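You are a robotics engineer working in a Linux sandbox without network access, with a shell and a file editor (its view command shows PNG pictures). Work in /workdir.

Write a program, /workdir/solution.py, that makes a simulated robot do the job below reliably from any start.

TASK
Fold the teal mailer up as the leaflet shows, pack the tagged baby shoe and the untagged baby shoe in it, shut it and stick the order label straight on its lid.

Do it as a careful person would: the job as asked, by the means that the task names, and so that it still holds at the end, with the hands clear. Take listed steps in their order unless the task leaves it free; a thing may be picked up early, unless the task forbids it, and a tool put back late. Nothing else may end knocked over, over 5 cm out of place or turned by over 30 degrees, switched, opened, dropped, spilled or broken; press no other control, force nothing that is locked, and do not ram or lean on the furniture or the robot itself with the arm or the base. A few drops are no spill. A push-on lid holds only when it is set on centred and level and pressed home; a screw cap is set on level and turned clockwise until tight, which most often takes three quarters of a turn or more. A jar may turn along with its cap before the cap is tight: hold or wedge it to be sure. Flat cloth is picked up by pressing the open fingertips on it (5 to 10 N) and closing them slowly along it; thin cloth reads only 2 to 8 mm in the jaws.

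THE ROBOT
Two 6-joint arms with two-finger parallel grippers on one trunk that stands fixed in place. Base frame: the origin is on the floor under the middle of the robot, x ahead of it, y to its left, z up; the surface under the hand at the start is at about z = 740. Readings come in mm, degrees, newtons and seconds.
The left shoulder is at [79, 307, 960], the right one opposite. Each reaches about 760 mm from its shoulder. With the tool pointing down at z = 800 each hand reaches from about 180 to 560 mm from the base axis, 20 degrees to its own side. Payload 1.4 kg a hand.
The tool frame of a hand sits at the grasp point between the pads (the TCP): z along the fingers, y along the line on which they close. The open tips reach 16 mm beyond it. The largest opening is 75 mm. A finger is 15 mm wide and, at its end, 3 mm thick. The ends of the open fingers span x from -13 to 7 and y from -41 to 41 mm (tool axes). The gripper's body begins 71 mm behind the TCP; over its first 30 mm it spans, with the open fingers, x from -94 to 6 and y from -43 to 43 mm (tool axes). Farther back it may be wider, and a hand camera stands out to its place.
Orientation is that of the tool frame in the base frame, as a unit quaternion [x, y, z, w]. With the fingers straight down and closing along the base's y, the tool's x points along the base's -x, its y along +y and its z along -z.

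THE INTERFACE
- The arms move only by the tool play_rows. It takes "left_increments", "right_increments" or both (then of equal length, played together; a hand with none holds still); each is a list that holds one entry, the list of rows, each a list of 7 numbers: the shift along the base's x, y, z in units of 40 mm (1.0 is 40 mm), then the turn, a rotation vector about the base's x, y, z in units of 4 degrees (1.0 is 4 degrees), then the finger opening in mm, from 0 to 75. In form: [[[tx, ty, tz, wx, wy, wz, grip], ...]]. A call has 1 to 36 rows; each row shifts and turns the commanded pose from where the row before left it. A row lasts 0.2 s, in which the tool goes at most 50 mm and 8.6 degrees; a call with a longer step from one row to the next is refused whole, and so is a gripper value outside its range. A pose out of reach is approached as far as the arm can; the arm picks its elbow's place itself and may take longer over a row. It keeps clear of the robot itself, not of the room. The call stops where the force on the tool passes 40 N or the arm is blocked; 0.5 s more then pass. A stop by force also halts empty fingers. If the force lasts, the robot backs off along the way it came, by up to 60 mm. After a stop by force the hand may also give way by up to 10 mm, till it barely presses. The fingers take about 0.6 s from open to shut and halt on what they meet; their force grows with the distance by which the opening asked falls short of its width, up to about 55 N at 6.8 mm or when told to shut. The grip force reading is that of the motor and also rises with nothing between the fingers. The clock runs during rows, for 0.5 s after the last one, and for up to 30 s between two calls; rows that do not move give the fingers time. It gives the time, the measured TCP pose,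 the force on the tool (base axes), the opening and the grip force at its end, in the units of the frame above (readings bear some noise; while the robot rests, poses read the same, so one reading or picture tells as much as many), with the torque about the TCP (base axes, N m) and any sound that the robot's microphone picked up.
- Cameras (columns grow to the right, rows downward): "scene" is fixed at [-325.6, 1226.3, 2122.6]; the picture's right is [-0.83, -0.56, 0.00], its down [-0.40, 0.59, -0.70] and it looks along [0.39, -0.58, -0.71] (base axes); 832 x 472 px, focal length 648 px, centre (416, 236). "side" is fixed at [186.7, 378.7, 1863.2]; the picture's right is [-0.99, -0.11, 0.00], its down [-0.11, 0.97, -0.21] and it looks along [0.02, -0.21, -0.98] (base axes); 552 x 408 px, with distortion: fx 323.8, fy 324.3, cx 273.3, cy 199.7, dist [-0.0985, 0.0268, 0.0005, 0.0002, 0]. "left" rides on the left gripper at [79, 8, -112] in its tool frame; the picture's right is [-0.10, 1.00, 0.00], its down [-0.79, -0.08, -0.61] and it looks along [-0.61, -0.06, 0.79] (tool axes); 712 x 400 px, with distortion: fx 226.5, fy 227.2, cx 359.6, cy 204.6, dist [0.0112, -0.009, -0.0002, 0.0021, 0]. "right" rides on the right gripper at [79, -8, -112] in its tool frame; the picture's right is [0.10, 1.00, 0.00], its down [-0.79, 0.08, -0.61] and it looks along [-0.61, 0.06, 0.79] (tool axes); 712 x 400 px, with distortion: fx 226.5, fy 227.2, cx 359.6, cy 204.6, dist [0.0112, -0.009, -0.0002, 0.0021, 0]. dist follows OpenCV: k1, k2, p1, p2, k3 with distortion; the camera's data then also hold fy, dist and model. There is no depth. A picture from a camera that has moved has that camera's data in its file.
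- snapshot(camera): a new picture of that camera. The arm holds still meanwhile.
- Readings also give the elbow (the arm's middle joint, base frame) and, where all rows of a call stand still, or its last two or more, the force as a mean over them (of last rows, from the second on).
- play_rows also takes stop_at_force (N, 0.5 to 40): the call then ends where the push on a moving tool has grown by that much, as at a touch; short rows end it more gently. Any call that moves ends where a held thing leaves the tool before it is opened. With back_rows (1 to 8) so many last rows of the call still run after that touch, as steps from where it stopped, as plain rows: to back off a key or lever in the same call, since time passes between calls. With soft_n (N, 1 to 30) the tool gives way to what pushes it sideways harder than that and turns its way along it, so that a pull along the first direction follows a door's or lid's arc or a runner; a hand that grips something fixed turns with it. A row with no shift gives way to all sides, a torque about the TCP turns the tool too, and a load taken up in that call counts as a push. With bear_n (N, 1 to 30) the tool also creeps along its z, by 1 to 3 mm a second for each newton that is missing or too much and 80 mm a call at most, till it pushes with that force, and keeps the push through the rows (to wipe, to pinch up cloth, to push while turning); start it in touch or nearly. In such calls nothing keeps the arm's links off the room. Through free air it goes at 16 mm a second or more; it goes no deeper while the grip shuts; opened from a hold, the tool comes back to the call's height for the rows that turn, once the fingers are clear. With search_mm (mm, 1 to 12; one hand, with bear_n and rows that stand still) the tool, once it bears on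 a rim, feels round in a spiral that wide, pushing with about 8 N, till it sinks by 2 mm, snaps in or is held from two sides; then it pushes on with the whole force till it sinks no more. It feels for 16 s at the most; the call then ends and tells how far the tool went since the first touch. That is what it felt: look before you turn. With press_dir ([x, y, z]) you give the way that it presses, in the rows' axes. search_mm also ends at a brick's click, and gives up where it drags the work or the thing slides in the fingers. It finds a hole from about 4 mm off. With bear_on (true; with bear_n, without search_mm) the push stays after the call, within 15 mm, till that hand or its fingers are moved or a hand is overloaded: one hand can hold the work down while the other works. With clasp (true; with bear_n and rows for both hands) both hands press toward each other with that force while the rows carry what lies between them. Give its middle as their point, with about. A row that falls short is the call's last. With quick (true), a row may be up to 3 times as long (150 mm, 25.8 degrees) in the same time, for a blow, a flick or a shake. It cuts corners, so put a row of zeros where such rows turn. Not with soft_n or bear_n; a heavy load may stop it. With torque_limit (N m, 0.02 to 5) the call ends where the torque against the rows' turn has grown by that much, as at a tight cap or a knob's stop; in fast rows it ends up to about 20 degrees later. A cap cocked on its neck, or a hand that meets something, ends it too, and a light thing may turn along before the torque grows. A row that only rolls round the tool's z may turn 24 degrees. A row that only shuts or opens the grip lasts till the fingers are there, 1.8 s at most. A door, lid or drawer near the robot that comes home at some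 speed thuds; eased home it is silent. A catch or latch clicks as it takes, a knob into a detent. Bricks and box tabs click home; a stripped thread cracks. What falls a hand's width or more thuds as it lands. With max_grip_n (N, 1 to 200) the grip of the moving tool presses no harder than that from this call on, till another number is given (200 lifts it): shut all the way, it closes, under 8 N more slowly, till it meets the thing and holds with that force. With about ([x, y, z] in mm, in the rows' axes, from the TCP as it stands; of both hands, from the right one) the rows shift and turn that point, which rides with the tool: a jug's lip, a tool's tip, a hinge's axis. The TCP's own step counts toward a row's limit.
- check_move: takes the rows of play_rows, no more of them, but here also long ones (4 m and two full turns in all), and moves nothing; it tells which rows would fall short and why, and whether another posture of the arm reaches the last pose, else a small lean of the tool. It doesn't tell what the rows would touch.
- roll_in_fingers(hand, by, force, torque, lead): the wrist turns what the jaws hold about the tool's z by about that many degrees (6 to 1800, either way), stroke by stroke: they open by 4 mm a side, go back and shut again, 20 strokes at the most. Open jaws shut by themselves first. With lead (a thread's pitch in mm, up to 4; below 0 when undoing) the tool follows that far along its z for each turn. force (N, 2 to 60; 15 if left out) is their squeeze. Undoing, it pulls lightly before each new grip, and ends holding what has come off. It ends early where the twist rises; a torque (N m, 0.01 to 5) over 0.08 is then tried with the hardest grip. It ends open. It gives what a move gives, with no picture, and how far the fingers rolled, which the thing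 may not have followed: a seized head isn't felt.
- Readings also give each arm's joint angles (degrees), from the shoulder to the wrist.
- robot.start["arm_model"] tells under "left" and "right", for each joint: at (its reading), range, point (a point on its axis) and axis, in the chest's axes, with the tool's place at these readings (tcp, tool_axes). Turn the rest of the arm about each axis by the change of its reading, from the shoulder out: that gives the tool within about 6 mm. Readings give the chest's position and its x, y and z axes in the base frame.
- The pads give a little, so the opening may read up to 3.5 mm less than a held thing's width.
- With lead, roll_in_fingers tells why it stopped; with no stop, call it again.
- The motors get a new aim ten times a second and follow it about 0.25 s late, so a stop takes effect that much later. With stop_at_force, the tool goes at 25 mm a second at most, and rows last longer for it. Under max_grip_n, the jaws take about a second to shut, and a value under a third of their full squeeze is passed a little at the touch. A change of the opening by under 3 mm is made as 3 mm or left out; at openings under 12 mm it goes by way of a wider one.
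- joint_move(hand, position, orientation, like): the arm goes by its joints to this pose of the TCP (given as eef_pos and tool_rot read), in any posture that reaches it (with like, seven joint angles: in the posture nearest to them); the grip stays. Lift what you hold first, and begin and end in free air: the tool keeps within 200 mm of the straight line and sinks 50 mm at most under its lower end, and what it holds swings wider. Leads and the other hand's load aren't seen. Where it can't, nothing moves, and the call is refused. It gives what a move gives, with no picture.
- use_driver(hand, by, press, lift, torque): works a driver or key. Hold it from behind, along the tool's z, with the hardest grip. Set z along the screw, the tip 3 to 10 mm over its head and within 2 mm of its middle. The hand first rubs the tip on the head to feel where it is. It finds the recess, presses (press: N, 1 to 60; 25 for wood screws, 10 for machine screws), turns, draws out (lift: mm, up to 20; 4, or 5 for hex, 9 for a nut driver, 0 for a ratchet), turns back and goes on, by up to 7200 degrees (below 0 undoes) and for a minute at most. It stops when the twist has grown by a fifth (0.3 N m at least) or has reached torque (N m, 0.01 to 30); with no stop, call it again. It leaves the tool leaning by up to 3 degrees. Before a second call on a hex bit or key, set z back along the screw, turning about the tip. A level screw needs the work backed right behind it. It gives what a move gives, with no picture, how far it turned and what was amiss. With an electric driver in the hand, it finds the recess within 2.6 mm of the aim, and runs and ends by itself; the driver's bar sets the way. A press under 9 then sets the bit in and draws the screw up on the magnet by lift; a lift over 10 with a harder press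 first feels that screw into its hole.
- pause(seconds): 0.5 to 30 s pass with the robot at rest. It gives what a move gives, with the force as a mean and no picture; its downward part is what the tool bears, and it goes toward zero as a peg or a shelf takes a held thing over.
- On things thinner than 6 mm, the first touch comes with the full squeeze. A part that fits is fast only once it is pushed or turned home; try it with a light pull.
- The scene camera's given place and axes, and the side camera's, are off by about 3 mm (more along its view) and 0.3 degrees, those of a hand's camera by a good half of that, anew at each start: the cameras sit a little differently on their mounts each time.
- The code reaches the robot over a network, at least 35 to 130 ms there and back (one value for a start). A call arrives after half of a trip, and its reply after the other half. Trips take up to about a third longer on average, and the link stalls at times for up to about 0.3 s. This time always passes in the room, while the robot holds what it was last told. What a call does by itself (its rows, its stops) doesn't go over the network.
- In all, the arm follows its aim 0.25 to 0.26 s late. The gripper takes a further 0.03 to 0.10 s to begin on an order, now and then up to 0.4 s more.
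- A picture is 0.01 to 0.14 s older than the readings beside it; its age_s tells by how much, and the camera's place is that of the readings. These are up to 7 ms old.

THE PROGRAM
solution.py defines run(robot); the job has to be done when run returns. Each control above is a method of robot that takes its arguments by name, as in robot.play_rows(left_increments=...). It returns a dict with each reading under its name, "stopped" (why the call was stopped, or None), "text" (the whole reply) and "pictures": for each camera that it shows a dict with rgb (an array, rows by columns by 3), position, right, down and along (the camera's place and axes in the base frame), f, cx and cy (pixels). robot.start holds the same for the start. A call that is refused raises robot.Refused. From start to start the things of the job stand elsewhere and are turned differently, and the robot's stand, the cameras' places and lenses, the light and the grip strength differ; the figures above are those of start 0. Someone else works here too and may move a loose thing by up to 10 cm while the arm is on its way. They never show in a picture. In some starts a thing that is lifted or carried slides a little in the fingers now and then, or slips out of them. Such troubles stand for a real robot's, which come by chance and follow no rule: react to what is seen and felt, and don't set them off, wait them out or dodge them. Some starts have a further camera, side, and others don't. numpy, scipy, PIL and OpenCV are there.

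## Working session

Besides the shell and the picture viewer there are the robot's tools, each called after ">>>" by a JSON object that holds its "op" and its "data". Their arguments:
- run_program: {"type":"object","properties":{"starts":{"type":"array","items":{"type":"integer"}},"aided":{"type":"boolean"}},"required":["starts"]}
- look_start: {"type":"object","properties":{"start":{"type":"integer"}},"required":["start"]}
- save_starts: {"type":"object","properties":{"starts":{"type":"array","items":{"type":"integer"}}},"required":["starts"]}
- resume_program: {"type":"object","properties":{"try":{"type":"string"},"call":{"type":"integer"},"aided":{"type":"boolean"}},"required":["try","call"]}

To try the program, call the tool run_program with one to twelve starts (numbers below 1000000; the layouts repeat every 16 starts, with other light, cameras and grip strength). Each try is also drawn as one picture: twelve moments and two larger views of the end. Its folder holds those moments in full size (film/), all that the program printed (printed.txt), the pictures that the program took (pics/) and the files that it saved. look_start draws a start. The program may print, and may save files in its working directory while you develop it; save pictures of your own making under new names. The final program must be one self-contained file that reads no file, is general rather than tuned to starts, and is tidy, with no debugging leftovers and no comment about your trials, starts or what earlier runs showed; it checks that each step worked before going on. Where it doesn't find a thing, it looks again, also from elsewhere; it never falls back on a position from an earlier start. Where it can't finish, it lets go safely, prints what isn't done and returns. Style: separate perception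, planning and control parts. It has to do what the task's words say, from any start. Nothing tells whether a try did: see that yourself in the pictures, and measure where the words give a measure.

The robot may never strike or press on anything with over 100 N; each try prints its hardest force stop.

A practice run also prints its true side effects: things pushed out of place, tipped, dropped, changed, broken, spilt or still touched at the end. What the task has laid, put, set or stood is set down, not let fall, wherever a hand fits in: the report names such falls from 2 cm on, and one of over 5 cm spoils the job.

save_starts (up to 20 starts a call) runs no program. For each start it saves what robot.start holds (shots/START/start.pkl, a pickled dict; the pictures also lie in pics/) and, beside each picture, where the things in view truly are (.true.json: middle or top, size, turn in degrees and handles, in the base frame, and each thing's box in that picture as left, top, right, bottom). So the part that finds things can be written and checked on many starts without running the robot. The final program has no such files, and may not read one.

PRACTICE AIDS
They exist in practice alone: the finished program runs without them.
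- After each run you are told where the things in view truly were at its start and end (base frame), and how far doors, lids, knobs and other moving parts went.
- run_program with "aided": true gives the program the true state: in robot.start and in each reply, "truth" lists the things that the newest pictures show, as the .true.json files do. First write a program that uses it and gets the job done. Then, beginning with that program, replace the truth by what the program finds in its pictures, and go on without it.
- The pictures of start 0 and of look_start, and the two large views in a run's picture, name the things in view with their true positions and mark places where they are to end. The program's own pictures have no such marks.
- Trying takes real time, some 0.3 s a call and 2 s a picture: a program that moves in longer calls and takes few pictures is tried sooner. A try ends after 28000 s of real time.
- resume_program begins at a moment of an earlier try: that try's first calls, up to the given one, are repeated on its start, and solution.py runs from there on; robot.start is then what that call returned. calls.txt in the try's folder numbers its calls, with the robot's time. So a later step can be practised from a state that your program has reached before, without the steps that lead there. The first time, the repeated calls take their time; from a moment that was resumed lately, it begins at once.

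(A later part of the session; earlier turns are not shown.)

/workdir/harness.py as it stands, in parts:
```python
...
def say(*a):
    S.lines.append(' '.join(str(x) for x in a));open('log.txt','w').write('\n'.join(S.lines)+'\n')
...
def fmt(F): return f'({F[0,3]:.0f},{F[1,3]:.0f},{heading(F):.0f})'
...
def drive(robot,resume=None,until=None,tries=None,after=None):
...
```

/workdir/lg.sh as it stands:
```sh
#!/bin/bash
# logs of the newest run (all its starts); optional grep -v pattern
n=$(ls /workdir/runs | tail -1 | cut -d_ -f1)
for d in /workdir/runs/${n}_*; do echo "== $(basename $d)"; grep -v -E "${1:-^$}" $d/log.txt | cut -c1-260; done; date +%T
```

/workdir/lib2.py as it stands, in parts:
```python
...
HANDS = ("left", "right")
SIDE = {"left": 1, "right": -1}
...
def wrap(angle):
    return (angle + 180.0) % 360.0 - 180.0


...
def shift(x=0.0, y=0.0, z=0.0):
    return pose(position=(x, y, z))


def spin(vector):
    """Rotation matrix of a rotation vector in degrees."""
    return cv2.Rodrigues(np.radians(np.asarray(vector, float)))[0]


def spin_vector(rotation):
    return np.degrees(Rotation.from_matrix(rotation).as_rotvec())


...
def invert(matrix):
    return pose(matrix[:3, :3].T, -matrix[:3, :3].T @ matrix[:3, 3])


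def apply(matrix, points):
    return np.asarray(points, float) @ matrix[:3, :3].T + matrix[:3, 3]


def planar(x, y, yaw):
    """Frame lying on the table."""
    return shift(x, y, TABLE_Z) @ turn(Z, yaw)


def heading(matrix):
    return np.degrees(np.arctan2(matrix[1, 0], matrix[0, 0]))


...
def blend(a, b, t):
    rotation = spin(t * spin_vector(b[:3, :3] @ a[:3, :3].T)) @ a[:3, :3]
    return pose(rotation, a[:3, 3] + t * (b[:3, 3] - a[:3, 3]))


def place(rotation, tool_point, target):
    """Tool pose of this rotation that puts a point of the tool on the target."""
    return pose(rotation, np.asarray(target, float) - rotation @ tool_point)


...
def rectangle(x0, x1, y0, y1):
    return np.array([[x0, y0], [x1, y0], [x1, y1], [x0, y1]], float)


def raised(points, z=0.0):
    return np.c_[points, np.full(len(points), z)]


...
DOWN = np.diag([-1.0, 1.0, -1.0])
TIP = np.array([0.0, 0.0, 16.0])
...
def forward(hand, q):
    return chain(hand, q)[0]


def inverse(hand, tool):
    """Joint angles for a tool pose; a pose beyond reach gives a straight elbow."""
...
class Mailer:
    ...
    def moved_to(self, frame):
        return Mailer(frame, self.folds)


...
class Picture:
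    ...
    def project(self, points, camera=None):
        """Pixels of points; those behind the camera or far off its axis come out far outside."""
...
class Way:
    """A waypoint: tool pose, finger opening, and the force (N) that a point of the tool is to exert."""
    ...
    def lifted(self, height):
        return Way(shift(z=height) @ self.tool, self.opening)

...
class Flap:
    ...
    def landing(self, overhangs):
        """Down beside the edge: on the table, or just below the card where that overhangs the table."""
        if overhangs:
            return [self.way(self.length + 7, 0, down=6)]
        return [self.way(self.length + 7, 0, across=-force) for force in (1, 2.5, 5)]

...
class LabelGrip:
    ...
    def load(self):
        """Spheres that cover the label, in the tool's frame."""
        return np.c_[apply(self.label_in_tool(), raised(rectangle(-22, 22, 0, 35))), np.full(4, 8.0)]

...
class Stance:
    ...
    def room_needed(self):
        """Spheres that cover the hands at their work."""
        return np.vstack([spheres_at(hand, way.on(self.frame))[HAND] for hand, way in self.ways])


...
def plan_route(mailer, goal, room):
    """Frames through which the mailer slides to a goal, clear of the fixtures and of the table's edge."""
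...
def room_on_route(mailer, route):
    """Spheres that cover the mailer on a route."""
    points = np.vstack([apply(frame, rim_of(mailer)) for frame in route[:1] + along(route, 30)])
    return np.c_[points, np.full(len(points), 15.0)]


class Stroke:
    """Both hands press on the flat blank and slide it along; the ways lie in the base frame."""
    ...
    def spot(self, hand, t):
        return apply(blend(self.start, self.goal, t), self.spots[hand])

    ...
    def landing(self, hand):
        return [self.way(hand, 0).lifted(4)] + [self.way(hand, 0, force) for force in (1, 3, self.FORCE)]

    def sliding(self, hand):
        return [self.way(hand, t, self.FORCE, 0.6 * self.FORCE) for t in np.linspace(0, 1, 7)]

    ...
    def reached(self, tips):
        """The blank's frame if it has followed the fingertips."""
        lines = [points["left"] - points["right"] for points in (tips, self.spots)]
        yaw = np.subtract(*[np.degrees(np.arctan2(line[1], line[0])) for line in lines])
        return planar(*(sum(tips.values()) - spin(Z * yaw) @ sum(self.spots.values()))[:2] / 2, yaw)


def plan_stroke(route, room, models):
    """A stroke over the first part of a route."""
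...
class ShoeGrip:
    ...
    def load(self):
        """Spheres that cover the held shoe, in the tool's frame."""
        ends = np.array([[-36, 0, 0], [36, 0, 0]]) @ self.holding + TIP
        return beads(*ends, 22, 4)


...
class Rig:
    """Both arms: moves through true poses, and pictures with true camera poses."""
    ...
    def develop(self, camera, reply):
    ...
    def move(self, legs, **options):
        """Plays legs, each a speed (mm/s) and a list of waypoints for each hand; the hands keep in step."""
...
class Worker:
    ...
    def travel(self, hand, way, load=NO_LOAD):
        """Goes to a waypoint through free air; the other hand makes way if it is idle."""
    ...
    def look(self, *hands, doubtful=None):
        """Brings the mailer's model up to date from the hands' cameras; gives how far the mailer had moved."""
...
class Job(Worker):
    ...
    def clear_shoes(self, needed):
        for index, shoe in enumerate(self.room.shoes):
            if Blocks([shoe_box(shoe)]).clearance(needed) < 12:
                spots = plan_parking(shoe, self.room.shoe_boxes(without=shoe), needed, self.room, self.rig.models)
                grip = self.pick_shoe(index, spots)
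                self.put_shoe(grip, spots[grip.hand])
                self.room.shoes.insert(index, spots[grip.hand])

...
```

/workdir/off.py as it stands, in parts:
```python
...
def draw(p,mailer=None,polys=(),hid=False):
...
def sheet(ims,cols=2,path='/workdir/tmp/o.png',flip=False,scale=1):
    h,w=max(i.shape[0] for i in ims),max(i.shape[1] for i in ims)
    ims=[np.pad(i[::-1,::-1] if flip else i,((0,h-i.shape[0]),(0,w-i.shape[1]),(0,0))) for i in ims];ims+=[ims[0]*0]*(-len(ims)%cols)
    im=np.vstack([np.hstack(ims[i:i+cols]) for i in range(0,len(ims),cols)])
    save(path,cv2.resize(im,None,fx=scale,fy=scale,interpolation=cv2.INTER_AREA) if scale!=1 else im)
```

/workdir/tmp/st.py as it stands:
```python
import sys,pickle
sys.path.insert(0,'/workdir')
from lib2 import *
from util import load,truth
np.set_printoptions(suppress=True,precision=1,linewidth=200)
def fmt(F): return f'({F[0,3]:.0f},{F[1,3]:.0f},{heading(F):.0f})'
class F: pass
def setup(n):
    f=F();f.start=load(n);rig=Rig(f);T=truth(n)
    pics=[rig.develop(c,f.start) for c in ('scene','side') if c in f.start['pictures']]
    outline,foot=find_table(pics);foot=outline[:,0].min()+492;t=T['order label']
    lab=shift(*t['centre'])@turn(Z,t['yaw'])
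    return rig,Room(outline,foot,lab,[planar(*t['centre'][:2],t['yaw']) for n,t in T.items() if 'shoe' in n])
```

```bash
cd /workdir && d=$(ls -d runs/* | tail -1); sed -E -e 's/every row is in reach/OK/; s/right hand would fall short: .*short by ([0-9.]+) mm.*/short \1/' $d/log.txt | cut -c1-70 | paste - - - 
```

```text
0 p35 s-48 c1 mg14 clr-22 short 14.0	0 p35 s-32 c1 mg32 clr-44 short 33.0	0 p35 s-16 c1 mg33 clr-48 short 39.0
0 p35 s0 c1 mg15 clr-33 short 44.0	0 p45 s-48 c1 mg17 clr-9 short 15.0	0 p45 s-32 c1 mg35 clr-27 short 28.0
0 p45 s-16 c1 mg32 clr-30 short 39.0	0 p45 s0 c1 mg15 clr-39 short 43.0	0 p55 s-48 c1 mg19 clr5 short 15.0
0 p55 s-32 c1 mg36 clr-9 short 26.0	0 p55 s-16 c1 mg33 clr-20 short 33.0	0 p55 s0 c1 mg18 clr-28 short 36.0
0 p55 s16 c1 mg3 clr-31 short 39.0	9 p35 s0 c-1 mg11 clr-22 short 10.0	9 p35 s16 c-1 mg28 clr-11 OK
9 p35 s32 c-1 mg36 clr-7 OK	9 p35 s48 c-1 mg17 clr2 OK	9 p45 s0 c-1 mg12 clr-3 OK
9 p45 s16 c-1 mg28 clr10 OK	9 p45 s32 c-1 mg39 clr15 OK	9 p45 s48 c-1 mg20 clr26 OK
9 p55 s-48 c1 mg4 clr-48 short 36.0	9 p55 s0 c-1 mg15 clr13 OK	9 p55 s16 c-1 mg30 clr28 OK
9 p55 s32 c-1 mg39 clr38 OK	9 p55 s48 c-1 mg22 clr51 OK	4 p35 s-16 c-1 mg17 clr-39 short 10.0
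4 p35 s0 c-1 mg33 clr-22 OK	4 p35 s16 c-1 mg35 clr-10 OK	4 p35 s32 c-1 mg14 clr26 OK
4 p45 s-16 c-1 mg18 clr-24 OK	4 p45 s0 c-1 mg36 clr-3 OK	4 p45 s16 c-1 mg39 clr10 OK
4 p45 s32 c-1 mg19 clr31 OK	4 p55 s-32 c-1 mg3 clr-18 short 7.0	4 p55 s-16 c-1 mg19 clr-12 OK
4 p55 s0 c-1 mg36 clr13 OK	4 p55 s16 c-1 mg41 clr28 OK	4 p55 s32 c-1 mg21 clr44 OK
4 p55 s48 c-1 mg3 clr74 short 57.0		
```

```bash
cd /workdir && cat > tmp/t8.py <<'E'
from st import *
from off import draw,sheet
ims=[]
for n in (0,9):
  f=F();f.start=load(n);rig=Rig(f)
  for c in ('side','scene'):
    if c not in f.start['pictures']: continue
    p=rig.develop(c,f.start)
    polys=[raised(rectangle(-100,155,-440,440),895.)]
    im=draw(p,None,polys);px=p.project(np.array([[120,-50,900.]]))[0].astype(int)
    w=200 if c=='side' else 170
    x0=max(0,px[0]-w);y0=max(0,px[1]-110)
    ims.append(cv2.resize(im[y0:y0+220,x0:x0+2*w],None,fx=2,fy=2,interpolation=cv2.INTER_CUBIC))
sheet(ims)
E
cd tmp && python3 t8.py
```

```text
(no output)
```

View /workdir/tmp/o.png

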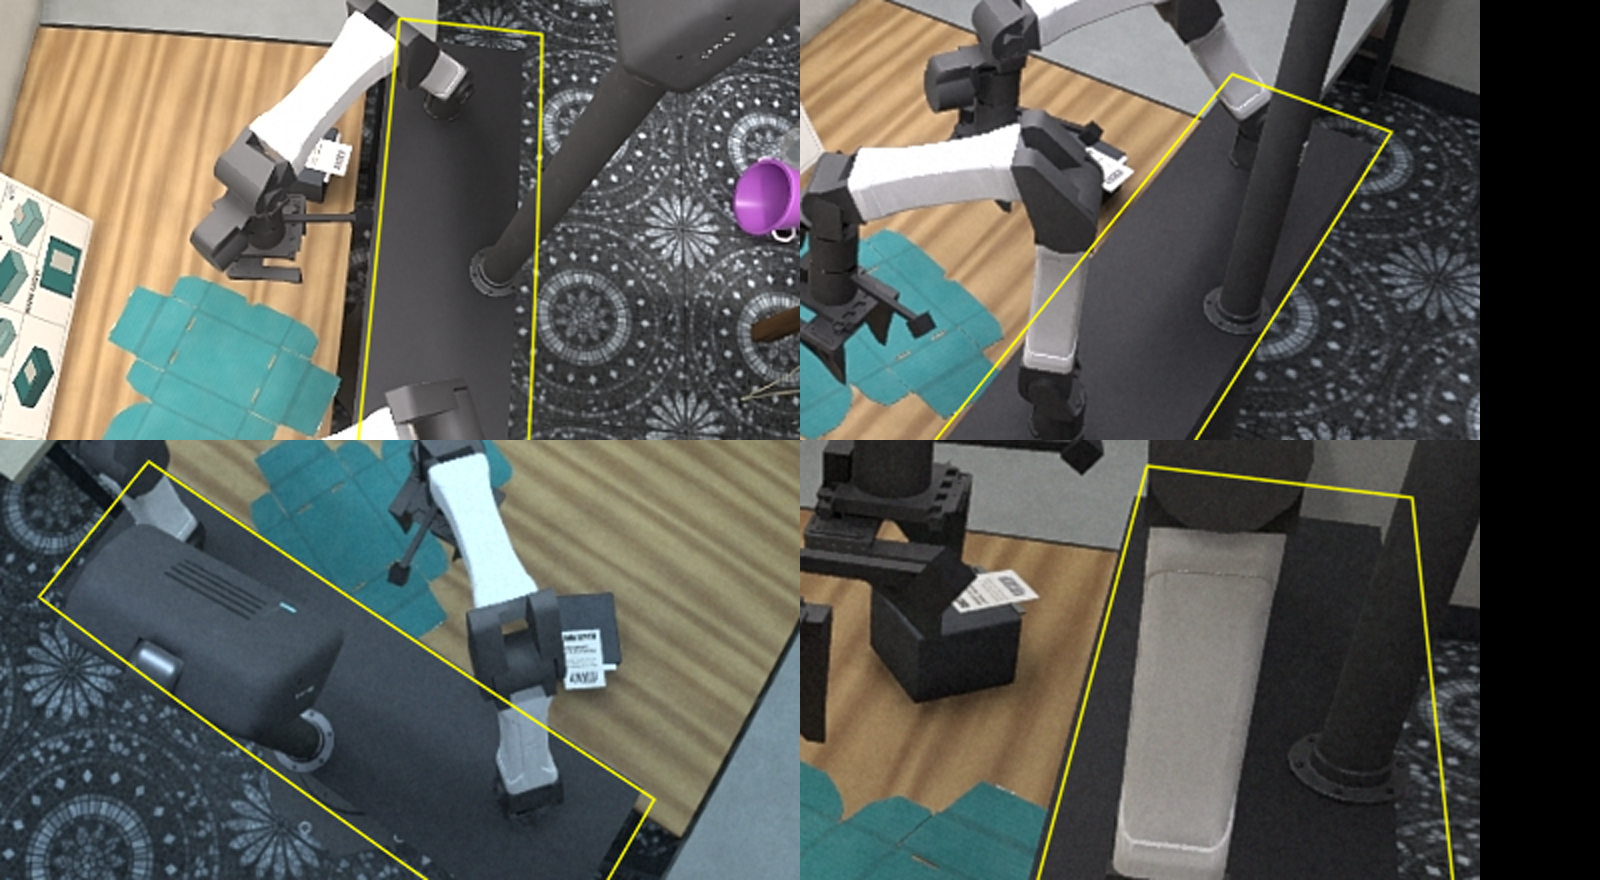

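```bash
cd /workdir
cat > solution.py <<'E'
import sys
sys.path.insert(0,'/workdir')
import harness
def run(robot): harness.drive(robot,until='choose places for the box',tries=2)
E
```

```text
(no output)
```

>>> {"op": "run_program", "data": {"starts": [3,4], "aided": true}}

```text
start 3: the program ran to its end; ended at 356 s after 227 calls; force stops 0; side effects: none; picture: runs/076_start3/film.png
truly, at the start (base frame, mm): teal mailer middle [431.0, -43.0, 741.0], turned -87.0 degrees; tagged baby shoe middle [430.0, 258.0, 761.0], turned 87.0 degrees; teal mailer inside top [435.0, -43.0, 742.0], turned -87.0 degrees; untagged baby shoe middle [610.0, 205.0, 761.0], turned -59.0 degrees; order label middle [542.0, -427.0, 815.0], turned -55.0 degrees; teal mailer right front ear middle [347.0, -159.0, 741.0], turned to -0.0 degrees (shut 90.0, open 0.0); teal mailer left front ear middle [335.0, 63.0, 741.0], turned to -0.0 degrees (shut 90.0, open 0.0); teal mailer right wall top middle [439.0, -189.0, 741.0], turned to 0.0 degrees (shut 90.0, open 0.0); teal mailer right outer wall middle [437.0, -158.0, 741.0], turned to 0.0 degrees (shut 90.0, open 0.0); teal mailer right inner wall middle [440.0, -220.0, 741.0], turned to 0.0 degrees (shut 90.0, open 0.0); teal mailer left wall top middle [423.0, 103.0, 741.0], turned to 0.0 degrees (shut 90.0, open 0.0); teal mailer left inner wall middle [421.0, 134.0, 741.0], turned to 0.0 degrees (shut 90.0, open 0.0); teal mailer left outer wall middle [425.0, 72.0, 741.0], turned to 0.0 degrees (shut 90.0, open 0.0); teal mailer front wall middle [340.0, -48.0, 741.0], turned to 0.0 degrees (shut 90.0, open 0.0); teal mailer right back ear middle [526.0, -149.0, 741.0], turned to 0.0 degrees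 (shut 90.0, open 0.0); teal mailer left back ear middle [514.0, 73.0, 741.0], turned to 0.0 degrees (shut 90.0, open 0.0)
truly, at the end (base frame, mm): teal mailer middle [387.0, 10.0, 741.0], turned -5.0 degrees; tagged baby shoe middle [417.0, 427.0, 761.0], turned 4.0 degrees; teal mailer inside top [387.0, 14.0, 742.0], turned -5.0 degrees; untagged baby shoe middle [531.0, 418.0, 761.0], turned 54.0 degrees; order label middle [542.0, -427.0, 815.0], turned -55.0 degrees; teal mailer tuck flap middle [408.0, 277.0, 741.0], turned to 0.0 degrees (shut 90.0, open 0.0); teal mailer left lid wing middle [302.0, 201.0, 741.0], turned to 0.3 degrees (shut 90.0, open 0.0); teal mailer lid middle [401.0, 190.0, 741.0], turned to 0.1 degrees (shut 90.0, open 0.0); label feeder middle [575.0, -404.0, 777.0], turned -55.0 degrees; teal mailer left back ear middle [283.0, 108.0, 741.0], turned to 0.2 degrees (shut 90.0, open 0.0); teal mailer right lid wing middle [500.0, 185.0, 741.0], turned to 0.3 degrees (shut 90.0, open 0.0); teal mailer front wall middle [379.0, -80.0, 741.0], turned to 0.0 degrees (shut 90.0, open 0.0); teal mailer left front ear middle [269.0, -70.0, 741.0], turned to 0.1 degrees (shut 90.0, open 0.0); teal mailer back wall middle [394.0, 101.0, 741.0], turned to -0.0 degrees (shut 90.0, open 0.0); teal mailer right front ear middle [490.0, -88.0, 741.0], turned to 0.1 degrees (shut 90.0, open 0.0); teal mailer right back ear middle [504.0, 90.0, 741.0], turned to 0.2 degrees (shut 90.0, open 0.0)
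truly, parts that move: teal mailer right front ear turns from 90 (shut) to 0 (open) degrees: -0 at the start, -0 to 0.1 on the way, 0.1 at the end; teal mailer left front ear turns from 90 (shut) to 0 (open) degrees: -0 at the start, -0 to 0.1 on the way, 0.1 at the end; teal mailer right wall top turns from 90 (shut) to 0 (open) degrees: 0 at the start, 0 to 0.1 on the way, 0.1 at the end; teal mailer right outer wall turns from 90 (shut) to 0 (open) degrees: 0 at the start, 0 to 0.1 on the way, 0 at the end; teal mailer right inner wall turns from 90 (shut) to 0 (open) degrees: 0 at the start, 0 to 0 on the way, -0 at the end; teal mailer left wall top turns from 90 (shut) to 0 (open) degrees: 0 at the start, 0 to 0.3 on the way, 0.2 at the end; teal mailer left inner wall turns from 90 (shut) to 0 (open) degrees: 0 at the start, 0 to 0 on the way, -0 at the end; teal mailer left outer wall turns from 90 (shut) to 0 (open) degrees: 0 at the start, -0.1 to 0.1 on the way, -0.1 at the end
Trouble trying to lay the blank ready: the mailer will not go where the hands can work on it.
Trouble trying to lay the blank ready: the mailer will not go where the hands can work on it.

start 4: the program ran to its end; ended at 46 s after 29 calls; force stops 0; side effects: none; picture: runs/076_start4/film.png
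truly, at the start (base frame, mm): teal mailer middle [338.0, -56.0, 741.0], turned 8.0 degrees; tagged baby shoe middle [474.0, 389.0, 761.0], turned 174.0 degrees; teal mailer inside top [338.0, -53.0, 742.0], turned 8.0 degrees; untagged baby shoe middle [341.0, 383.0, 761.0], turned -139.0 degrees; order label middle [294.0, -413.0, 815.0], turned -64.0 degrees; teal mailer front wall middle [351.0, -146.0, 741.0], turned to 0.0 degrees (shut 90.0, open 0.0); teal mailer left outer wall middle [224.0, -73.0, 741.0], turned to -0.0 degrees (shut 90.0, open 0.0); teal mailer left front ear middle [241.0, -161.0, 741.0], turned to -0.0 degrees (shut 90.0, open 0.0); teal mailer back wall middle [325.0, 34.0, 741.0], turned to -0.0 degrees (shut 90.0, open 0.0); teal mailer lid middle [313.0, 123.0, 741.0], turned to 0.0 degrees (shut 90.0, open 0.0); teal mailer left wall top middle [193.0, -77.0, 741.0], turned to 0.0 degrees (shut 90.0, open 0.0); teal mailer tuck flap middle [301.0, 208.0, 741.0], turned to -0.0 degrees (shut 90.0, open 0.0); teal mailer right outer wall middle [452.0, -40.0, 741.0], turned to 0.0 degrees (shut 90.0, open 0.0); teal mailer right front ear middle [461.0, -130.0, 741.0], turned to -0.0 degrees (shut 90.0, open 0.0); teal mailer left back ear middle [216.0, 17.0, 741.0], turned to 0.0 degrees (shut 90.0, open 0.0); teal mailer left lid wing middle [214.0, 111.0, 741.0], turned to 0.0 degrees (shut 90.0, open 0.0)
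truly, at the end (base frame, mm): teal mailer middle [338.0, -56.0, 741.0], turned 8.0 degrees; tagged baby shoe middle [474.0, 389.0, 761.0], turned 174.0 degrees; teal mailer inside top [338.0, -53.0, 742.0], turned 8.0 degrees; untagged baby shoe middle [341.0, 383.0, 761.0], turned -139.0 degrees; order label middle [294.0, -413.0, 815.0], turned -64.0 degrees; label feeder middle [330.0, -395.0, 777.0], turned -64.0 degrees; teal mailer tuck flap middle [301.0, 208.0, 741.0], turned to -0.0 degrees (shut 90.0, open 0.0); teal mailer left front ear middle [241.0, -161.0, 741.0], turned to -0.0 degrees (shut 90.0, open 0.0); teal mailer front wall middle [351.0, -146.0, 741.0], turned to 0.0 degrees (shut 90.0, open 0.0); teal mailer lid middle [313.0, 123.0, 741.0], turned to 0.0 degrees (shut 90.0, open 0.0); teal mailer right lid wing middle [411.0, 139.0, 741.0], turned to 0.0 degrees (shut 90.0, open 0.0); teal mailer left lid wing middle [214.0, 111.0, 741.0], turned to 0.0 degrees (shut 90.0, open 0.0); teal mailer right front ear middle [461.0, -130.0, 741.0], turned to -0.0 degrees (shut 90.0, open 0.0); teal mailer left outer wall middle [224.0, -73.0, 741.0], turned to -0.0 degrees (shut 90.0, open 0.0); teal mailer left wall top middle [193.0, -77.0, 741.0], turned to 0.0 degrees (shut 90.0, open 0.0); teal mailer left inner wall middle [163.0, -81.0, 741.0], turned to 0.0 degrees (shut 90.0, open 0.0)
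truly, parts that move: teal mailer front wall turns from 90 (shut) to 0 (open) degrees: 0 at the start, 0 to 0 on the way, 0 at the end; teal mailer left outer wall turns from 90 (shut) to 0 (open) degrees: -0 at the start, -0 to -0 on the way, -0 at the end; teal mailer left front ear turns from 90 (shut) to 0 (open) degrees: -0 at the start, -0 to -0 on the way, -0 at the end; teal mailer back wall turns from 90 (shut) to 0 (open) degrees: -0 at the start, -0 to -0 on the way, -0 at the end; teal mailer lid turns from 90 (shut) to 0 (open) degrees: 0 at the start, 0 to 0 on the way, 0 at the end; teal mailer left wall top turns from 90 (shut) to 0 (open) degrees: 0 at the start, 0 to 0 on the way, 0 at the end; teal mailer tuck flap turns from 90 (shut) to 0 (open) degrees: -0 at the start, -0 to -0 on the way, -0 at the end; teal mailer right outer wall turns from 90 (shut) to 0 (open) degrees: 0 at the start, 0 to 0 on the way, 0 at the end
Trouble trying to calibrate the arms: a move was cut short (out of reach).
Trouble trying to calibrate the arms: a move was cut short (out of reach).
```

```bash
cd /workdir && ./lg.sh
```

```text
== 076_start3
STEP 0 call 0 t=0 cpu=0 find the mailer
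STEP 1 call 0 t=0 cpu=0 calibrate the arms
  calib views 12 misfit 0.45 (427,-51,-88) true (431,-43,-87) [array([-1.1, -0.6,  4.4]), array([ 1.6,  1.2, -4.9])]
STEP 2 call 34 t=56 cpu=3 survey the table
  room: front 284.0 leaflet 774.0 label (544,-428,-45) shoes (428,248,84) (608,196,126) | true (428,250,86) (608,195,-60) (534,-436,-56) (567,-413,-56)
STEP 3 call 43 t=71 cpu=4 choose a place for the blank
  stances (380,0,0)=0 left None
STEP 4 call 43 t=71 cpu=4 lay the blank ready
  look 69 lr (427,-50,-87) mv 1/0 err(-1,0,0) tilt 0  [n293 ov0.98]  0.5s
  look 75 lr (409,-16,-45) mv 10/5 err(-1,1,0) tilt 0  [n272 ov0.96]  0.8s
  look 79 lr (409,-16,-45) mv 0/0 err(-1,1,0) tilt 0  [n276 ov0.98]  0.5s
  look 84 lr (396,4,-22) mv 16/20 err(1,-0,1) tilt 0  [n279 ov0.96]  1.1s
  look 88 lr (395,5,-22) mv 2/0 err(-0,0,0) tilt 0  [n248 ov0.98]  0.5s
  look 94 lr (393,7,-14) mv 19/13 err(1,-0,0) tilt 0  [n233 ov0.97]  0.9s
  look 98 lr (394,8,-14) mv 1/0 err(1,1,0) tilt 0  [n237 ov0.97]  0.6s
  look 103 lr (389,3,-10) mv 13/9 err(1,-0,-0) tilt 0  [n234 ov0.97]  0.8s
  look 107 lr (388,4,-10) mv 2/0 err(-0,1,-0) tilt 0  [n212 ov0.98]  0.6s
  look 112 lr (389,3,-8) mv 12/6 err(2,0,1) tilt 0  [n236 ov0.97]  0.8s
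  look 116 lr (388,3,-8) mv 1/0 err(1,1,0) tilt 0  [n214 ov0.98]  0.5s
  look 121 lr (387,1,-7) mv 9/6 err(1,-1,0) tilt 0  [n233 ov0.97]  0.8s
  look 125 lr (386,3,-7) mv 2/0 err(-1,1,0) tilt 0  [n224 ov0.98]  0.6s
  look 130 lr (386,1,-7) mv 9/5 err(1,-1,1) tilt 0  [n218 ov0.97]  0.8s
  look 134 lr (385,3,-7) mv 2/0 err(-0,0,0) tilt 0  [n223 ov0.98]  0.5s
  look 140 lr (386,2,-6) mv 10/4 err(1,-0,0) tilt 0  [n225 ov0.97]  0.7s
>> Trouble trying to lay the blank ready: the mailer will not go where the hands can work on it.
  look 148 lr (385,1,-7) mv 1/0 err(0,-1,0) tilt 0  [n189 ov0.96]  0.5s
  look 153 lr (384,0,-6) mv 5/6 err(1,-2,0) tilt 0  [n209 ov0.96]  0.7s
  look 157 lr (384,2,-7) mv 2/0 err(-0,-0,-0) tilt 0  [n217 ov0.98]  0.6s
  look 163 lr (384,2,-6) mv 9/4 err(0,-1,-0) tilt 0  [n227 ov0.98]  0.7s
  look 167 lr (383,3,-6) mv 2/0 err(-1,1,-1) tilt 0  [n208 ov0.98]  0.5s
  look 173 lr (383,1,-6) mv 8/4 err(-1,-1,-0) tilt 0  [n199 ov0.97]  0.7s
  look 177 lr (383,3,-6) mv 1/0 err(-1,0,-0) tilt 0  [n211 ov0.98]  0.5s
  look 183 lr (384,2,-6) mv 10/4 err(1,-1,-0) tilt 0  [n197 ov0.98]  0.7s
  look 187 lr (383,3,-6) mv 1/0 err(-0,1,-0) tilt 0  [n215 ov0.98]  0.5s
  look 192 lr (383,2,-5) mv 7/3 err(0,-0,0) tilt 0  [n205 ov0.98]  0.7s
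  look 196 lr (383,3,-6) mv 1/0 err(-0,1,-0) tilt 0  [n207 ov0.98]  0.6s
  look 202 lr (384,2,-5) mv 8/3 err(0,-1,0) tilt 0  [n216 ov0.97]  0.7s
  look 206 lr (383,3,-6) mv 2/0 err(-0,1,0) tilt 0  [n207 ov0.98]  0.6s
  look 212 lr (384,1,-5) mv 8/3 err(1,-2,0) tilt 0  [n211 ov0.98]  0.7s
  look 216 lr (382,3,-5) mv 3/0 err(-1,1,0) tilt 0  [n208 ov0.98]  0.6s
  look 222 lr (382,1,-5) mv 7/3 err(-1,-2,0) tilt 0  [n197 ov0.98]  0.7s
>> Trouble trying to lay the blank ready: the mailer will not go where the hands can work on it.
GAVE UP
END call 227 t=356 cpu=33
== 076_start4
STEP 0 call 0 t=0 cpu=0 find the mailer
STEP 1 call 0 t=0 cpu=0 calibrate the arms
  ! 12 None ["left hand out of reach, approached as far as the arm can: row 14 (row 14: the arm would meet the robot's body; short by 12.0 mm and 6.0 degrees)"] [-0.1, 1.0, 1.2] [-0.2, 0.7, 0.8] calibrate:2187/travel:2081
>> Trouble trying to calibrate the arms: a move was cut short (out of reach).
  ! 26 None ["left hand out of reach, approached as far as the arm can: row 14 (row 14: the arm would meet the robot's body; short by 12.0 mm and 6.0 degrees)"] [1.0, 1.2, -0.1] [0.4, 0.1, 1.1] calibrate:2187/travel:2081
>> Trouble trying to calibrate the arms: a move was cut short (out of reach).
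GAVE UP
END call 29 t=46 cpu=2
19:48:41
```

```bash
cd /workdir && d=runs/076_start3; ls $d $d/pics | head -30; ls $d/pics/*.png | wc -l; ls -l --time-style=full-iso $d/ck_* $d/log.txt | awk '{print $7,$9}'; ls -l --time-style=full-iso $d/pics/*.png | awk '{print $7,$9}' | sort | sed -n '1,3p;40,50p;$p'; sed -n 70,90p $d/calls.txt | cut -c1-150
```

```text
runs/076_start3:
calls.txt
ck_0.pkl
ck_1.pkl
ck_2.pkl
ck_3.pkl
ck_4.pkl
film
film.png
log.txt
pics
pics.pkl
printed.txt
solution.py

runs/076_start3/pics:
000_left.json
000_left.png
000_right.json
000_right.png
000_scene.json
000_scene.png
000_side.json
000_side.png
002_right.json
002_right.png
006_left.json
006_left.png
009_left.json
009_left.png
87
19:34:43.189686138 runs/076_start3/ck_0.pkl
19:34:43.373465137 runs/076_start3/ck_1.pkl
19:36:24.092515343 runs/076_start3/ck_2.pkl
19:36:52.510641850 runs/076_start3/ck_3.pkl
19:36:52.781264264 runs/076_start3/ck_4.pkl
19:48:05.828584157 runs/076_start3/log.txt
00:00:00.000000000 runs/076_start3/pics/000_left.png
00:00:00.000000000 runs/076_start3/pics/000_right.png
00:00:00.000000000 runs/076_start3/pics/000_scene.png
00:00:00.000000000 runs/076_start3/pics/131_left.png
00:00:00.000000000 runs/076_start3/pics/132_right.png
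00:00:00.000000000 runs/076_start3/pics/137_left.png
00:00:00.000000000 runs/076_start3/pics/138_right.png
00:00:00.000000000 runs/076_start3/pics/141_left.png
00:00:00.000000000 runs/076_start3/pics/142_right.png
00:00:00.000000000 runs/076_start3/pics/147_left.png
00:00:00.000000000 runs/076_start3/pics/148_right.png
00:00:00.000000000 runs/076_start3/pics/151_left.png
00:00:00.000000000 runs/076_start3/pics/152_right.png
00:00:00.000000000 runs/076_start3/pics/157_left.png
00:00:00.000000000 runs/076_start3/pics/258_right.png
70 128.1 s snapshot
71 134.0 s play_rows
72 135.1 s play_rows
73 136.1 s play_rows
74 138.9 s play_rows
75 139.0 s snapshot
76 139.1 s snapshot
77 142.1 s play_rows
78 143.9 s play_rows
79 144.0 s snapshot
80 144.1 s snapshot
81 150.5 s play_rows
82 151.7 s play_rows
83 154.5 s play_rows
84 154.6 s snapshot
85 154.7 s snapshot
86 158.0 s play_rows
87 160.0 s play_rows
88 160.1 s snapshot
89 160.1 s snapshot
90 164.9 s play_rows
```

```bash
cd /workdir && cat > solution.py <<'E'
import sys,pickle,re
sys.path.insert(0,'/workdir')
import harness
from harness import say,fmt
import lib2
from lib2 import *
def probes(robot):
    rig=Rig(robot);out=[];rng=np.random.default_rng(0)
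    def row(A,B,w): return [*map(float,(B[:3,3]-A[:3,3])/40),*map(float,spin_vector(B[:3,:3]@A[:3,:3].T)/4),w]
    while len(out)<420:
        h=HANDS[len(out)%2];a=rig[h]
        R=spin(Z*rng.uniform(-100,100))@spin(Y*-rng.uniform(0,75))@spin(Z*rng.uniform(-180,180))@DOWN
        A=place(R,TIP,(rng.uniform(380,440),SIDE[h]*rng.uniform(-120,480),rng.uniform(750,930)));B=shift(-300)@A
        qs=[inverse(h,blend(A,B,t)) for t in (0,.2,.4,.6,.7)]
        if min(map(joint_margin,qs))<3: continue
        q0=inverse(h,a.command);P=[a.command]+[forward(h,q0+(qs[0]-q0)*t) for t in (.25,.5,.75,1)]+[B]
        if h=='right' and A[1,3]>-50 or h=='left' and A[1,3]<250 and 0: pass
        try: r=robot.check_move(**{h+'_increments':[[row(a_,b_,30.) for a_,b_ in zip(P,P[1:])]]})['text']
        except robot.Refused as e: r='refused '+str(e)
        out.append((h,A,B,r))
    pickle.dump(out,open('body.pkl','wb'));say('probes',len(out))
ATT={'A':lambda h:spin(X*-SIDE[h]*20)@spin(Y*-10)@spin(Z*-SIDE[h]*20)@DOWN,
     'B':lambda h:spin(X*-SIDE[h]*20)@spin(Z*-SIDE[h]*90)@DOWN,
     'C':lambda h:spin(Y*-10)@spin(Z*-SIDE[h]*20)@DOWN}
def strokes(job):
    s=job;rig=s.rig;st=s.stances['blank'].frame
    route=plan_route(s.mailer,st,s.room);s.clear_shoes(np.vstack([s.stances['blank'].room_needed(),room_on_route(s.mailer,route)]))
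    variants=[('A',8,105,0),('A',14,105,0),('B',14,105,0),('C',14,105,0),('A',14,140,0),('C',14,140,0),('B',14,140,0),('C',14,105,30),('C',20,140,0)]
    if VAR: variants=variants[:1]+variants[:0:-1]
    for i,(att,F,span,w) in enumerate(variants):
        Stroke.FORCE,Stroke.SPAN=F,span
        def way(self,hand,t,down=0.,drag=0.):
            onward=self.spot(hand,t+.01)-self.spot(hand,t);push=drag*onward/(np.linalg.norm(onward)+.1)-down*Z
            return Way(place(ATT[att](hand),TIP,self.spot(hand,t)),w,push)
        Stroke.way=way
        cur=wrap(heading(s.mailer.frame)-heading(st));sg=np.sign(cur) if i==0 else sg
        goal=planar(*(st[:2,3]+(0,10)),heading(st)+sg*(0 if abs(cur)>25 else 40))
        k=plan_stroke([s.mailer.frame,goal],s.room,rig.models)
        for h in HANDS: s.travel(h,k.way(h,0).lifted(70))
        F0=s.mailer.frame;tips=lambda:{h:apply(rig[h].tool,TIP) for h in HANDS}
        rig.move([(100,{h:[k.way(h,0).lifted(20)] for h in HANDS}),(50,{h:k.landing(h) for h in HANDS})]);t0=tips();f0=[rig[h].force for h in HANDS]
        rig.move([(90,{h:k.sliding(h) for h in HANDS})]);t1=tips();f1=[rig[h].force for h in HANDS]
        s.mailer=s.mailer.moved_to(k.reached(t1));s.look(*HANDS);F1=s.mailer.frame
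        say(att,F,span,w,fmt(F0),'->',fmt(F1),'goal',fmt(k.goal),'spots',*[k.spots[h][:2] for h in HANDS],'landerr',*[t0[h]-k.spot(h,0) for h in HANDS],'lag',*[(k.spot(h,1)-t1[h])[:2] for h in HANDS])
        say('     slip',*[(apply(invert(F1),t1[h])-apply(invert(F0),t0[h]))[:2] for h in HANDS],'f',*f0,*f1)
        ends={h:Way(rig[h].tool,w) for h in HANDS}
        rig.move([(100,{h:[Way(y.tool,w,-4*Z),y,y.lifted(15),y.lifted(90)] for h,y in ends.items()})]);s.look('left')
def run(robot):
    global VAR
    m=next(t for t in robot.start['truth'] if t['name']=='teal mailer');VAR=m['centre'][0]>400
    if abs(m['yaw']-8)<3: return probes(robot)
    harness.drive(robot,until='lay the blank',tries=1,after=strokes)
E
```

```text
(no output)
```

>>> {"op": "run_program", "data": {"starts": [4,9,5], "aided": true}}

```text
start 4: the program ran to its end; ended at 30 s after 420 calls; force stops 0; side effects: none; picture: runs/077_start4/film.png
truly, at the start (base frame, mm): teal mailer middle [338.0, -56.0, 741.0], turned 8.0 degrees; tagged baby shoe middle [474.0, 389.0, 761.0], turned 174.0 degrees; teal mailer inside top [338.0, -53.0, 742.0], turned 8.0 degrees; untagged baby shoe middle [341.0, 383.0, 761.0], turned -139.0 degrees; order label middle [294.0, -413.0, 815.0], turned -64.0 degrees; teal mailer front wall middle [351.0, -146.0, 741.0], turned to 0.0 degrees (shut 90.0, open 0.0); teal mailer left outer wall middle [224.0, -73.0, 741.0], turned to -0.0 degrees (shut 90.0, open 0.0); teal mailer left front ear middle [241.0, -161.0, 741.0], turned to -0.0 degrees (shut 90.0, open 0.0); teal mailer back wall middle [325.0, 34.0, 741.0], turned to -0.0 degrees (shut 90.0, open 0.0); teal mailer lid middle [313.0, 123.0, 741.0], turned to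 0.0 degrees (shut 90.0, open 0.0); teal mailer left wall top middle [193.0, -77.0, 741.0], turned to 0.0 degrees (shut 90.0, open 0.0); teal mailer tuck flap middle [301.0, 208.0, 741.0], turned to -0.0 degrees (shut 90.0, open 0.0); teal mailer right outer wall middle [452.0, -40.0, 741.0], turned to 0.0 degrees (shut 90.0, open 0.0); teal mailer right front ear middle [461.0, -130.0, 741.0], turned to -0.0 degrees (shut 90.0, open 0.0); teal mailer left back ear middle [216.0, 17.0, 741.0], turned to 0.0 degrees (shut 90.0, open 0.0); teal mailer left lid wing middle [214.0, 111.0, 741.0], turned to 0.0 degrees (shut 90.0, open 0.0)
truly, at the end (base frame, mm): teal mailer middle [338.0, -56.0, 741.0], turned 8.0 degrees; tagged baby shoe middle [474.0, 389.0, 761.0], turned 174.0 degrees; teal mailer inside top [338.0, -53.0, 742.0], turned 8.0 degrees; untagged baby shoe middle [341.0, 383.0, 761.0], turned -139.0 degrees; order label middle [294.0, -413.0, 815.0], turned -64.0 degrees; teal mailer front wall middle [351.0, -146.0, 741.0], turned to 0.0 degrees (shut 90.0, open 0.0); teal mailer left outer wall middle [224.0, -73.0, 741.0], turned to -0.0 degrees (shut 90.0, open 0.0); teal mailer left front ear middle [241.0, -161.0, 741.0], turned to -0.0 degrees (shut 90.0, open 0.0); teal mailer back wall middle [325.0, 34.0, 741.0], turned to -0.0 degrees (shut 90.0, open 0.0); teal mailer lid middle [313.0, 123.0, 741.0], turned to 0.0 degrees (shut 90.0, open 0.0); teal mailer left wall top middle [193.0, -77.0, 741.0], turned to 0.0 degrees (shut 90.0, open 0.0); teal mailer tuck flap middle [301.0, 208.0, 741.0], turned to -0.0 degrees (shut 90.0, open 0.0); teal mailer right outer wall middle [452.0, -40.0, 741.0], turned to 0.0 degrees (shut 90.0,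 open 0.0); teal mailer right front ear middle [461.0, -130.0, 741.0], turned to -0.0 degrees (shut 90.0, open 0.0); teal mailer left back ear middle [216.0, 17.0, 741.0], turned to 0.0 degrees (shut 90.0, open 0.0); teal mailer left lid wing middle [214.0, 111.0, 741.0], turned to 0.0 degrees (shut 90.0, open 0.0)
truly, parts that move: teal mailer front wall turns from 90 (shut) to 0 (open) degrees: 0 at the start, 0 to 0 on the way, 0 at the end; teal mailer left outer wall turns from 90 (shut) to 0 (open) degrees: -0 at the start, -0 to -0 on the way, -0 at the end; teal mailer left front ear turns from 90 (shut) to 0 (open) degrees: -0 at the start, -0 to -0 on the way, -0 at the end; teal mailer back wall turns from 90 (shut) to 0 (open) degrees: -0 at the start, -0 to -0 on the way, -0 at the end; teal mailer lid turns from 90 (shut) to 0 (open) degrees: 0 at the start, 0 to 0 on the way, 0 at the end; teal mailer left wall top turns from 90 (shut) to 0 (open) degrees: 0 at the start, 0 to 0 on the way, 0 at the end; teal mailer tuck flap turns from 90 (shut) to 0 (open) degrees: -0 at the start, -0 to -0 on the way, -0 at the end; teal mailer right outer wall turns from 90 (shut) to 0 (open) degrees: 0 at the start, 0 to 0 on the way, 0 at the end

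start 9: the program ran to its end; ended at 23 s after 15 calls; force stops 0; side effects: none; picture: runs/077_start9/film.png
truly, at the start (base frame, mm): teal mailer middle [259.0, 150.0, 741.0], turned -111.0 degrees; tagged baby shoe middle [368.0, 392.0, 761.0], turned -10.0 degrees; teal mailer inside top [262.0, 148.0, 742.0], turned -111.0 degrees; untagged baby shoe middle [471.0, 497.0, 761.0], turned 13.0 degrees; order label middle [281.0, -271.0, 815.0], turned -53.0 degrees; teal mailer right back ear middle [302.0, 14.0, 741.0], turned to 0.0 degrees (shut 90.0, open 0.0); teal mailer right wall top middle [205.0, 14.0, 741.0], turned to 0.0 degrees (shut 90.0, open 0.0); teal mailer right outer wall middle [217.0, 43.0, 741.0], turned to 0.0 degrees (shut 90.0, open 0.0); teal mailer right inner wall middle [194.0, -15.0, 741.0], turned to 0.0 degrees (shut 90.0, open 0.0); teal mailer right lid wing middle [393.0, -10.0, 741.0], turned to 0.0 degrees (shut 90.0, open 0.0); teal mailer back wall middle [344.0, 117.0, 741.0], turned to -0.0 degrees (shut 90.0, open 0.0); teal mailer right front ear middle [135.0, 79.0, 741.0], turned to -0.0 degrees (shut 90.0, open 0.0); teal mailer left wall top middle [312.0, 286.0, 741.0], turned to 0.0 degrees (shut 90.0, open 0.0); teal mailer left inner wall middle [323.0, 315.0, 741.0], turned to 0.0 degrees (shut 90.0, open 0.0); teal mailer left outer wall middle [301.0, 257.0, 741.0], turned to 0.0 degrees (shut 90.0, open 0.0); teal mailer lid middle [427.0, 84.0, 741.0], turned to 0.0 degrees (shut 90.0, open 0.0)
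truly, at the end (base frame, mm): teal mailer middle [259.0, 150.0, 741.0], turned -111.0 degrees; tagged baby shoe middle [368.0, 392.0, 761.0], turned -10.0 degrees; teal mailer inside top [262.0, 148.0, 742.0], turned -111.0 degrees; untagged baby shoe middle [471.0, 497.0, 761.0], turned 13.0 degrees; order label middle [281.0, -271.0, 815.0], turned -53.0 degrees; label feeder middle [313.0, -246.0, 777.0], turned -53.0 degrees; teal mailer left inner wall middle [323.0, 315.0, 741.0], turned to 0.0 degrees (shut 90.0, open 0.0); teal mailer left wall top middle [312.0, 286.0, 741.0], turned to 0.0 degrees (shut 90.0, open 0.0); teal mailer left front ear middle [216.0, 286.0, 741.0], turned to -0.0 degrees (shut 90.0, open 0.0); teal mailer left outer wall middle [301.0, 257.0, 741.0], turned to 0.0 degrees (shut 90.0, open 0.0); teal mailer left back ear middle [383.0, 220.0, 741.0], turned to 0.0 degrees (shut 90.0, open 0.0); teal mailer front wall middle [174.0, 183.0, 741.0], turned to 0.0 degrees (shut 90.0, open 0.0); teal mailer left lid wing middle [466.0, 175.0, 741.0], turned to 0.0 degrees (shut 90.0, open 0.0); teal mailer back wall middle [344.0, 117.0, 741.0], turned to -0.0 degrees (shut 90.0, open 0.0); teal mailer lid middle [427.0, 84.0, 741.0], turned to 0.0 degrees (shut 90.0, open 0.0); teal mailer right front ear middle [135.0, 79.0, 741.0], turned to -0.0 degrees (shut 90.0, open 0.0)
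truly, parts that move: teal mailer right back ear turns from 90 (shut) to 0 (open) degrees: 0 at the start, 0 to 0 on the way, 0 at the end; teal mailer right wall top turns from 90 (shut) to 0 (open) degrees: 0 at the start, 0 to 0 on the way, 0 at the end; teal mailer right outer wall turns from 90 (shut) to 0 (open) degrees: 0 at the start, 0 to 0 on the way, 0 at the end; teal mailer right inner wall turns from 90 (shut) to 0 (open) degrees: 0 at the start, 0 to 0 on the way, 0 at the end; teal mailer right lid wing turns from 90 (shut) to 0 (open) degrees: 0 at the start, 0 to 0 on the way, 0 at the end; teal mailer back wall turns from 90 (shut) to 0 (open) degrees: -0 at the start, -0 to -0 on the way, -0 at the end; teal mailer right front ear turns from 90 (shut) to 0 (open) degrees: -0 at the start, -0 to -0 on the way, -0 at the end; teal mailer left wall top turns from 90 (shut) to 0 (open) degrees: 0 at the start, 0 to 0 on the way, 0 at the end
Trouble trying to calibrate the arms: a move was cut short (out of reach).

start 5: the program ran to its end; ended at 117 s after 63 calls; force stops 1, the hardest at 40 N; side effects: mailer lid is still touched; picture: runs/077_start5/film.png
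truly, at the start (base frame, mm): teal mailer middle [458.0, 158.0, 741.0], turned -136.0 degrees; tagged baby shoe middle [605.0, 390.0, 761.0], turned 159.0 degrees; teal mailer inside top [461.0, 155.0, 742.0], turned -136.0 degrees; untagged baby shoe middle [406.0, 426.0, 761.0], turned 43.0 degrees; order label middle [556.0, -224.0, 815.0], turned -81.0 degrees; teal mailer right inner wall middle [332.0, 34.0, 741.0], turned to 0.0 degrees (shut 90.0, open 0.0); teal mailer right wall top middle [354.0, 56.0, 741.0], turned to 0.0 degrees (shut 90.0, open 0.0); teal mailer right outer wall middle [376.0, 77.0, 741.0], turned to 0.0 degrees (shut 90.0, open 0.0); teal mailer right back ear middle [441.0, 16.0, 741.0], turned to 0.0 degrees (shut 90.0, open 0.0); teal mailer right front ear middle [316.0, 144.0, 741.0], turned to -0.0 degrees (shut 90.0, open 0.0); teal mailer front wall middle [395.0, 223.0, 741.0], turned to 0.0 degrees (shut 90.0, open 0.0); teal mailer right lid wing middle [515.0, -43.0, 741.0], turned to 0.0 degrees (shut 90.0, open 0.0); teal mailer left front ear middle [475.0, 299.0, 741.0], turned to -0.0 degrees (shut 90.0, open 0.0); teal mailer back wall middle [522.0, 93.0, 741.0], turned to -0.0 degrees (shut 90.0, open 0.0); teal mailer left outer wall middle [541.0, 238.0, 741.0], turned to 0.0 degrees (shut 90.0, open 0.0); teal mailer lid middle [585.0, 28.0, 741.0], turned to 0.0 degrees (shut 90.0, open 0.0)
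truly, at the end (base frame, mm): teal mailer middle [461.0, 139.0, 741.0], turned -176.0 degrees; tagged baby shoe middle [605.0, 390.0, 761.0], turned 159.0 degrees; teal mailer inside top [461.0, 135.0, 742.0], turned -176.0 degrees; untagged baby shoe middle [406.0, 426.0, 761.0], turned 43.0 degrees; order label middle [556.0, -224.0, 815.0], turned -81.0 degrees; teal mailer lid middle [474.0, -41.0, 741.0], turned to 0.1 degrees (shut 90.0, open 0.0); teal mailer right lid wing middle [375.0, -51.0, 741.0], turned to 1.2 degrees (shut 90.0, open 0.0); teal mailer front wall middle [454.0, 230.0, 741.0], turned to 0.4 degrees (shut 90.0, open 0.0); teal mailer right front ear middle [343.0, 220.0, 742.0], turned to 0.8 degrees (shut 90.0, open 0.0); teal mailer right outer wall middle [346.0, 131.0, 741.0], turned to 0.0 degrees (shut 90.0, open 0.0); teal mailer back wall middle [467.0, 48.0, 741.0], turned to -0.2 degrees (shut 90.0, open 0.0); teal mailer right back ear middle [356.0, 42.0, 741.0], turned to 0.7 degrees (shut 90.0, open 0.0); teal mailer right wall top middle [315.0, 129.0, 741.0], turned to 0.1 degrees (shut 90.0, open 0.0); teal mailer tuck flap middle [480.0, -128.0, 741.0], turned to 0.7 degrees (shut 90.0, open 0.0); teal mailer right inner wall middle [284.0, 126.0, 741.0], turned to 0.0 degrees (shut 90.0, open 0.0); teal mailer left lid wing middle [573.0, -36.0, 741.0], turned to 0.6 degrees (shut 90.0, open 0.0)
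truly, parts that move: teal mailer right inner wall turns from 90 (shut) to 0 (open) degrees: 0 at the start, 0 to 0 on the way, 0 at the end; teal mailer right wall top turns from 90 (shut) to 0 (open) degrees: 0 at the start, 0 to 0.1 on the way, 0.1 at the end; teal mailer right outer wall turns from 90 (shut) to 0 (open) degrees: 0 at the start, 0 to 0.1 on the way, 0 at the end; teal mailer right back ear turns from 90 (shut) to 0 (open) degrees: 0 at the start, 0 to 0.7 on the way, 0.7 at the end; teal mailer right front ear turns from 90 (shut) to 0 (open) degrees: -0 at the start, -0 to 1.2 on the way, 0.8 at the end; teal mailer front wall turns from 90 (shut) to 0 (open) degrees: 0 at the start, 0 to 0.4 on the way, 0.4 at the end; teal mailer right lid wing turns from 90 (shut) to 0 (open) degrees: 0 at the start, 0 to 1.2 on the way, 1.2 at the end; teal mailer left front ear turns from 90 (shut) to 0 (open) degrees: -0 at the start, -0 to 0.2 on the way, 0.2 at the end
```

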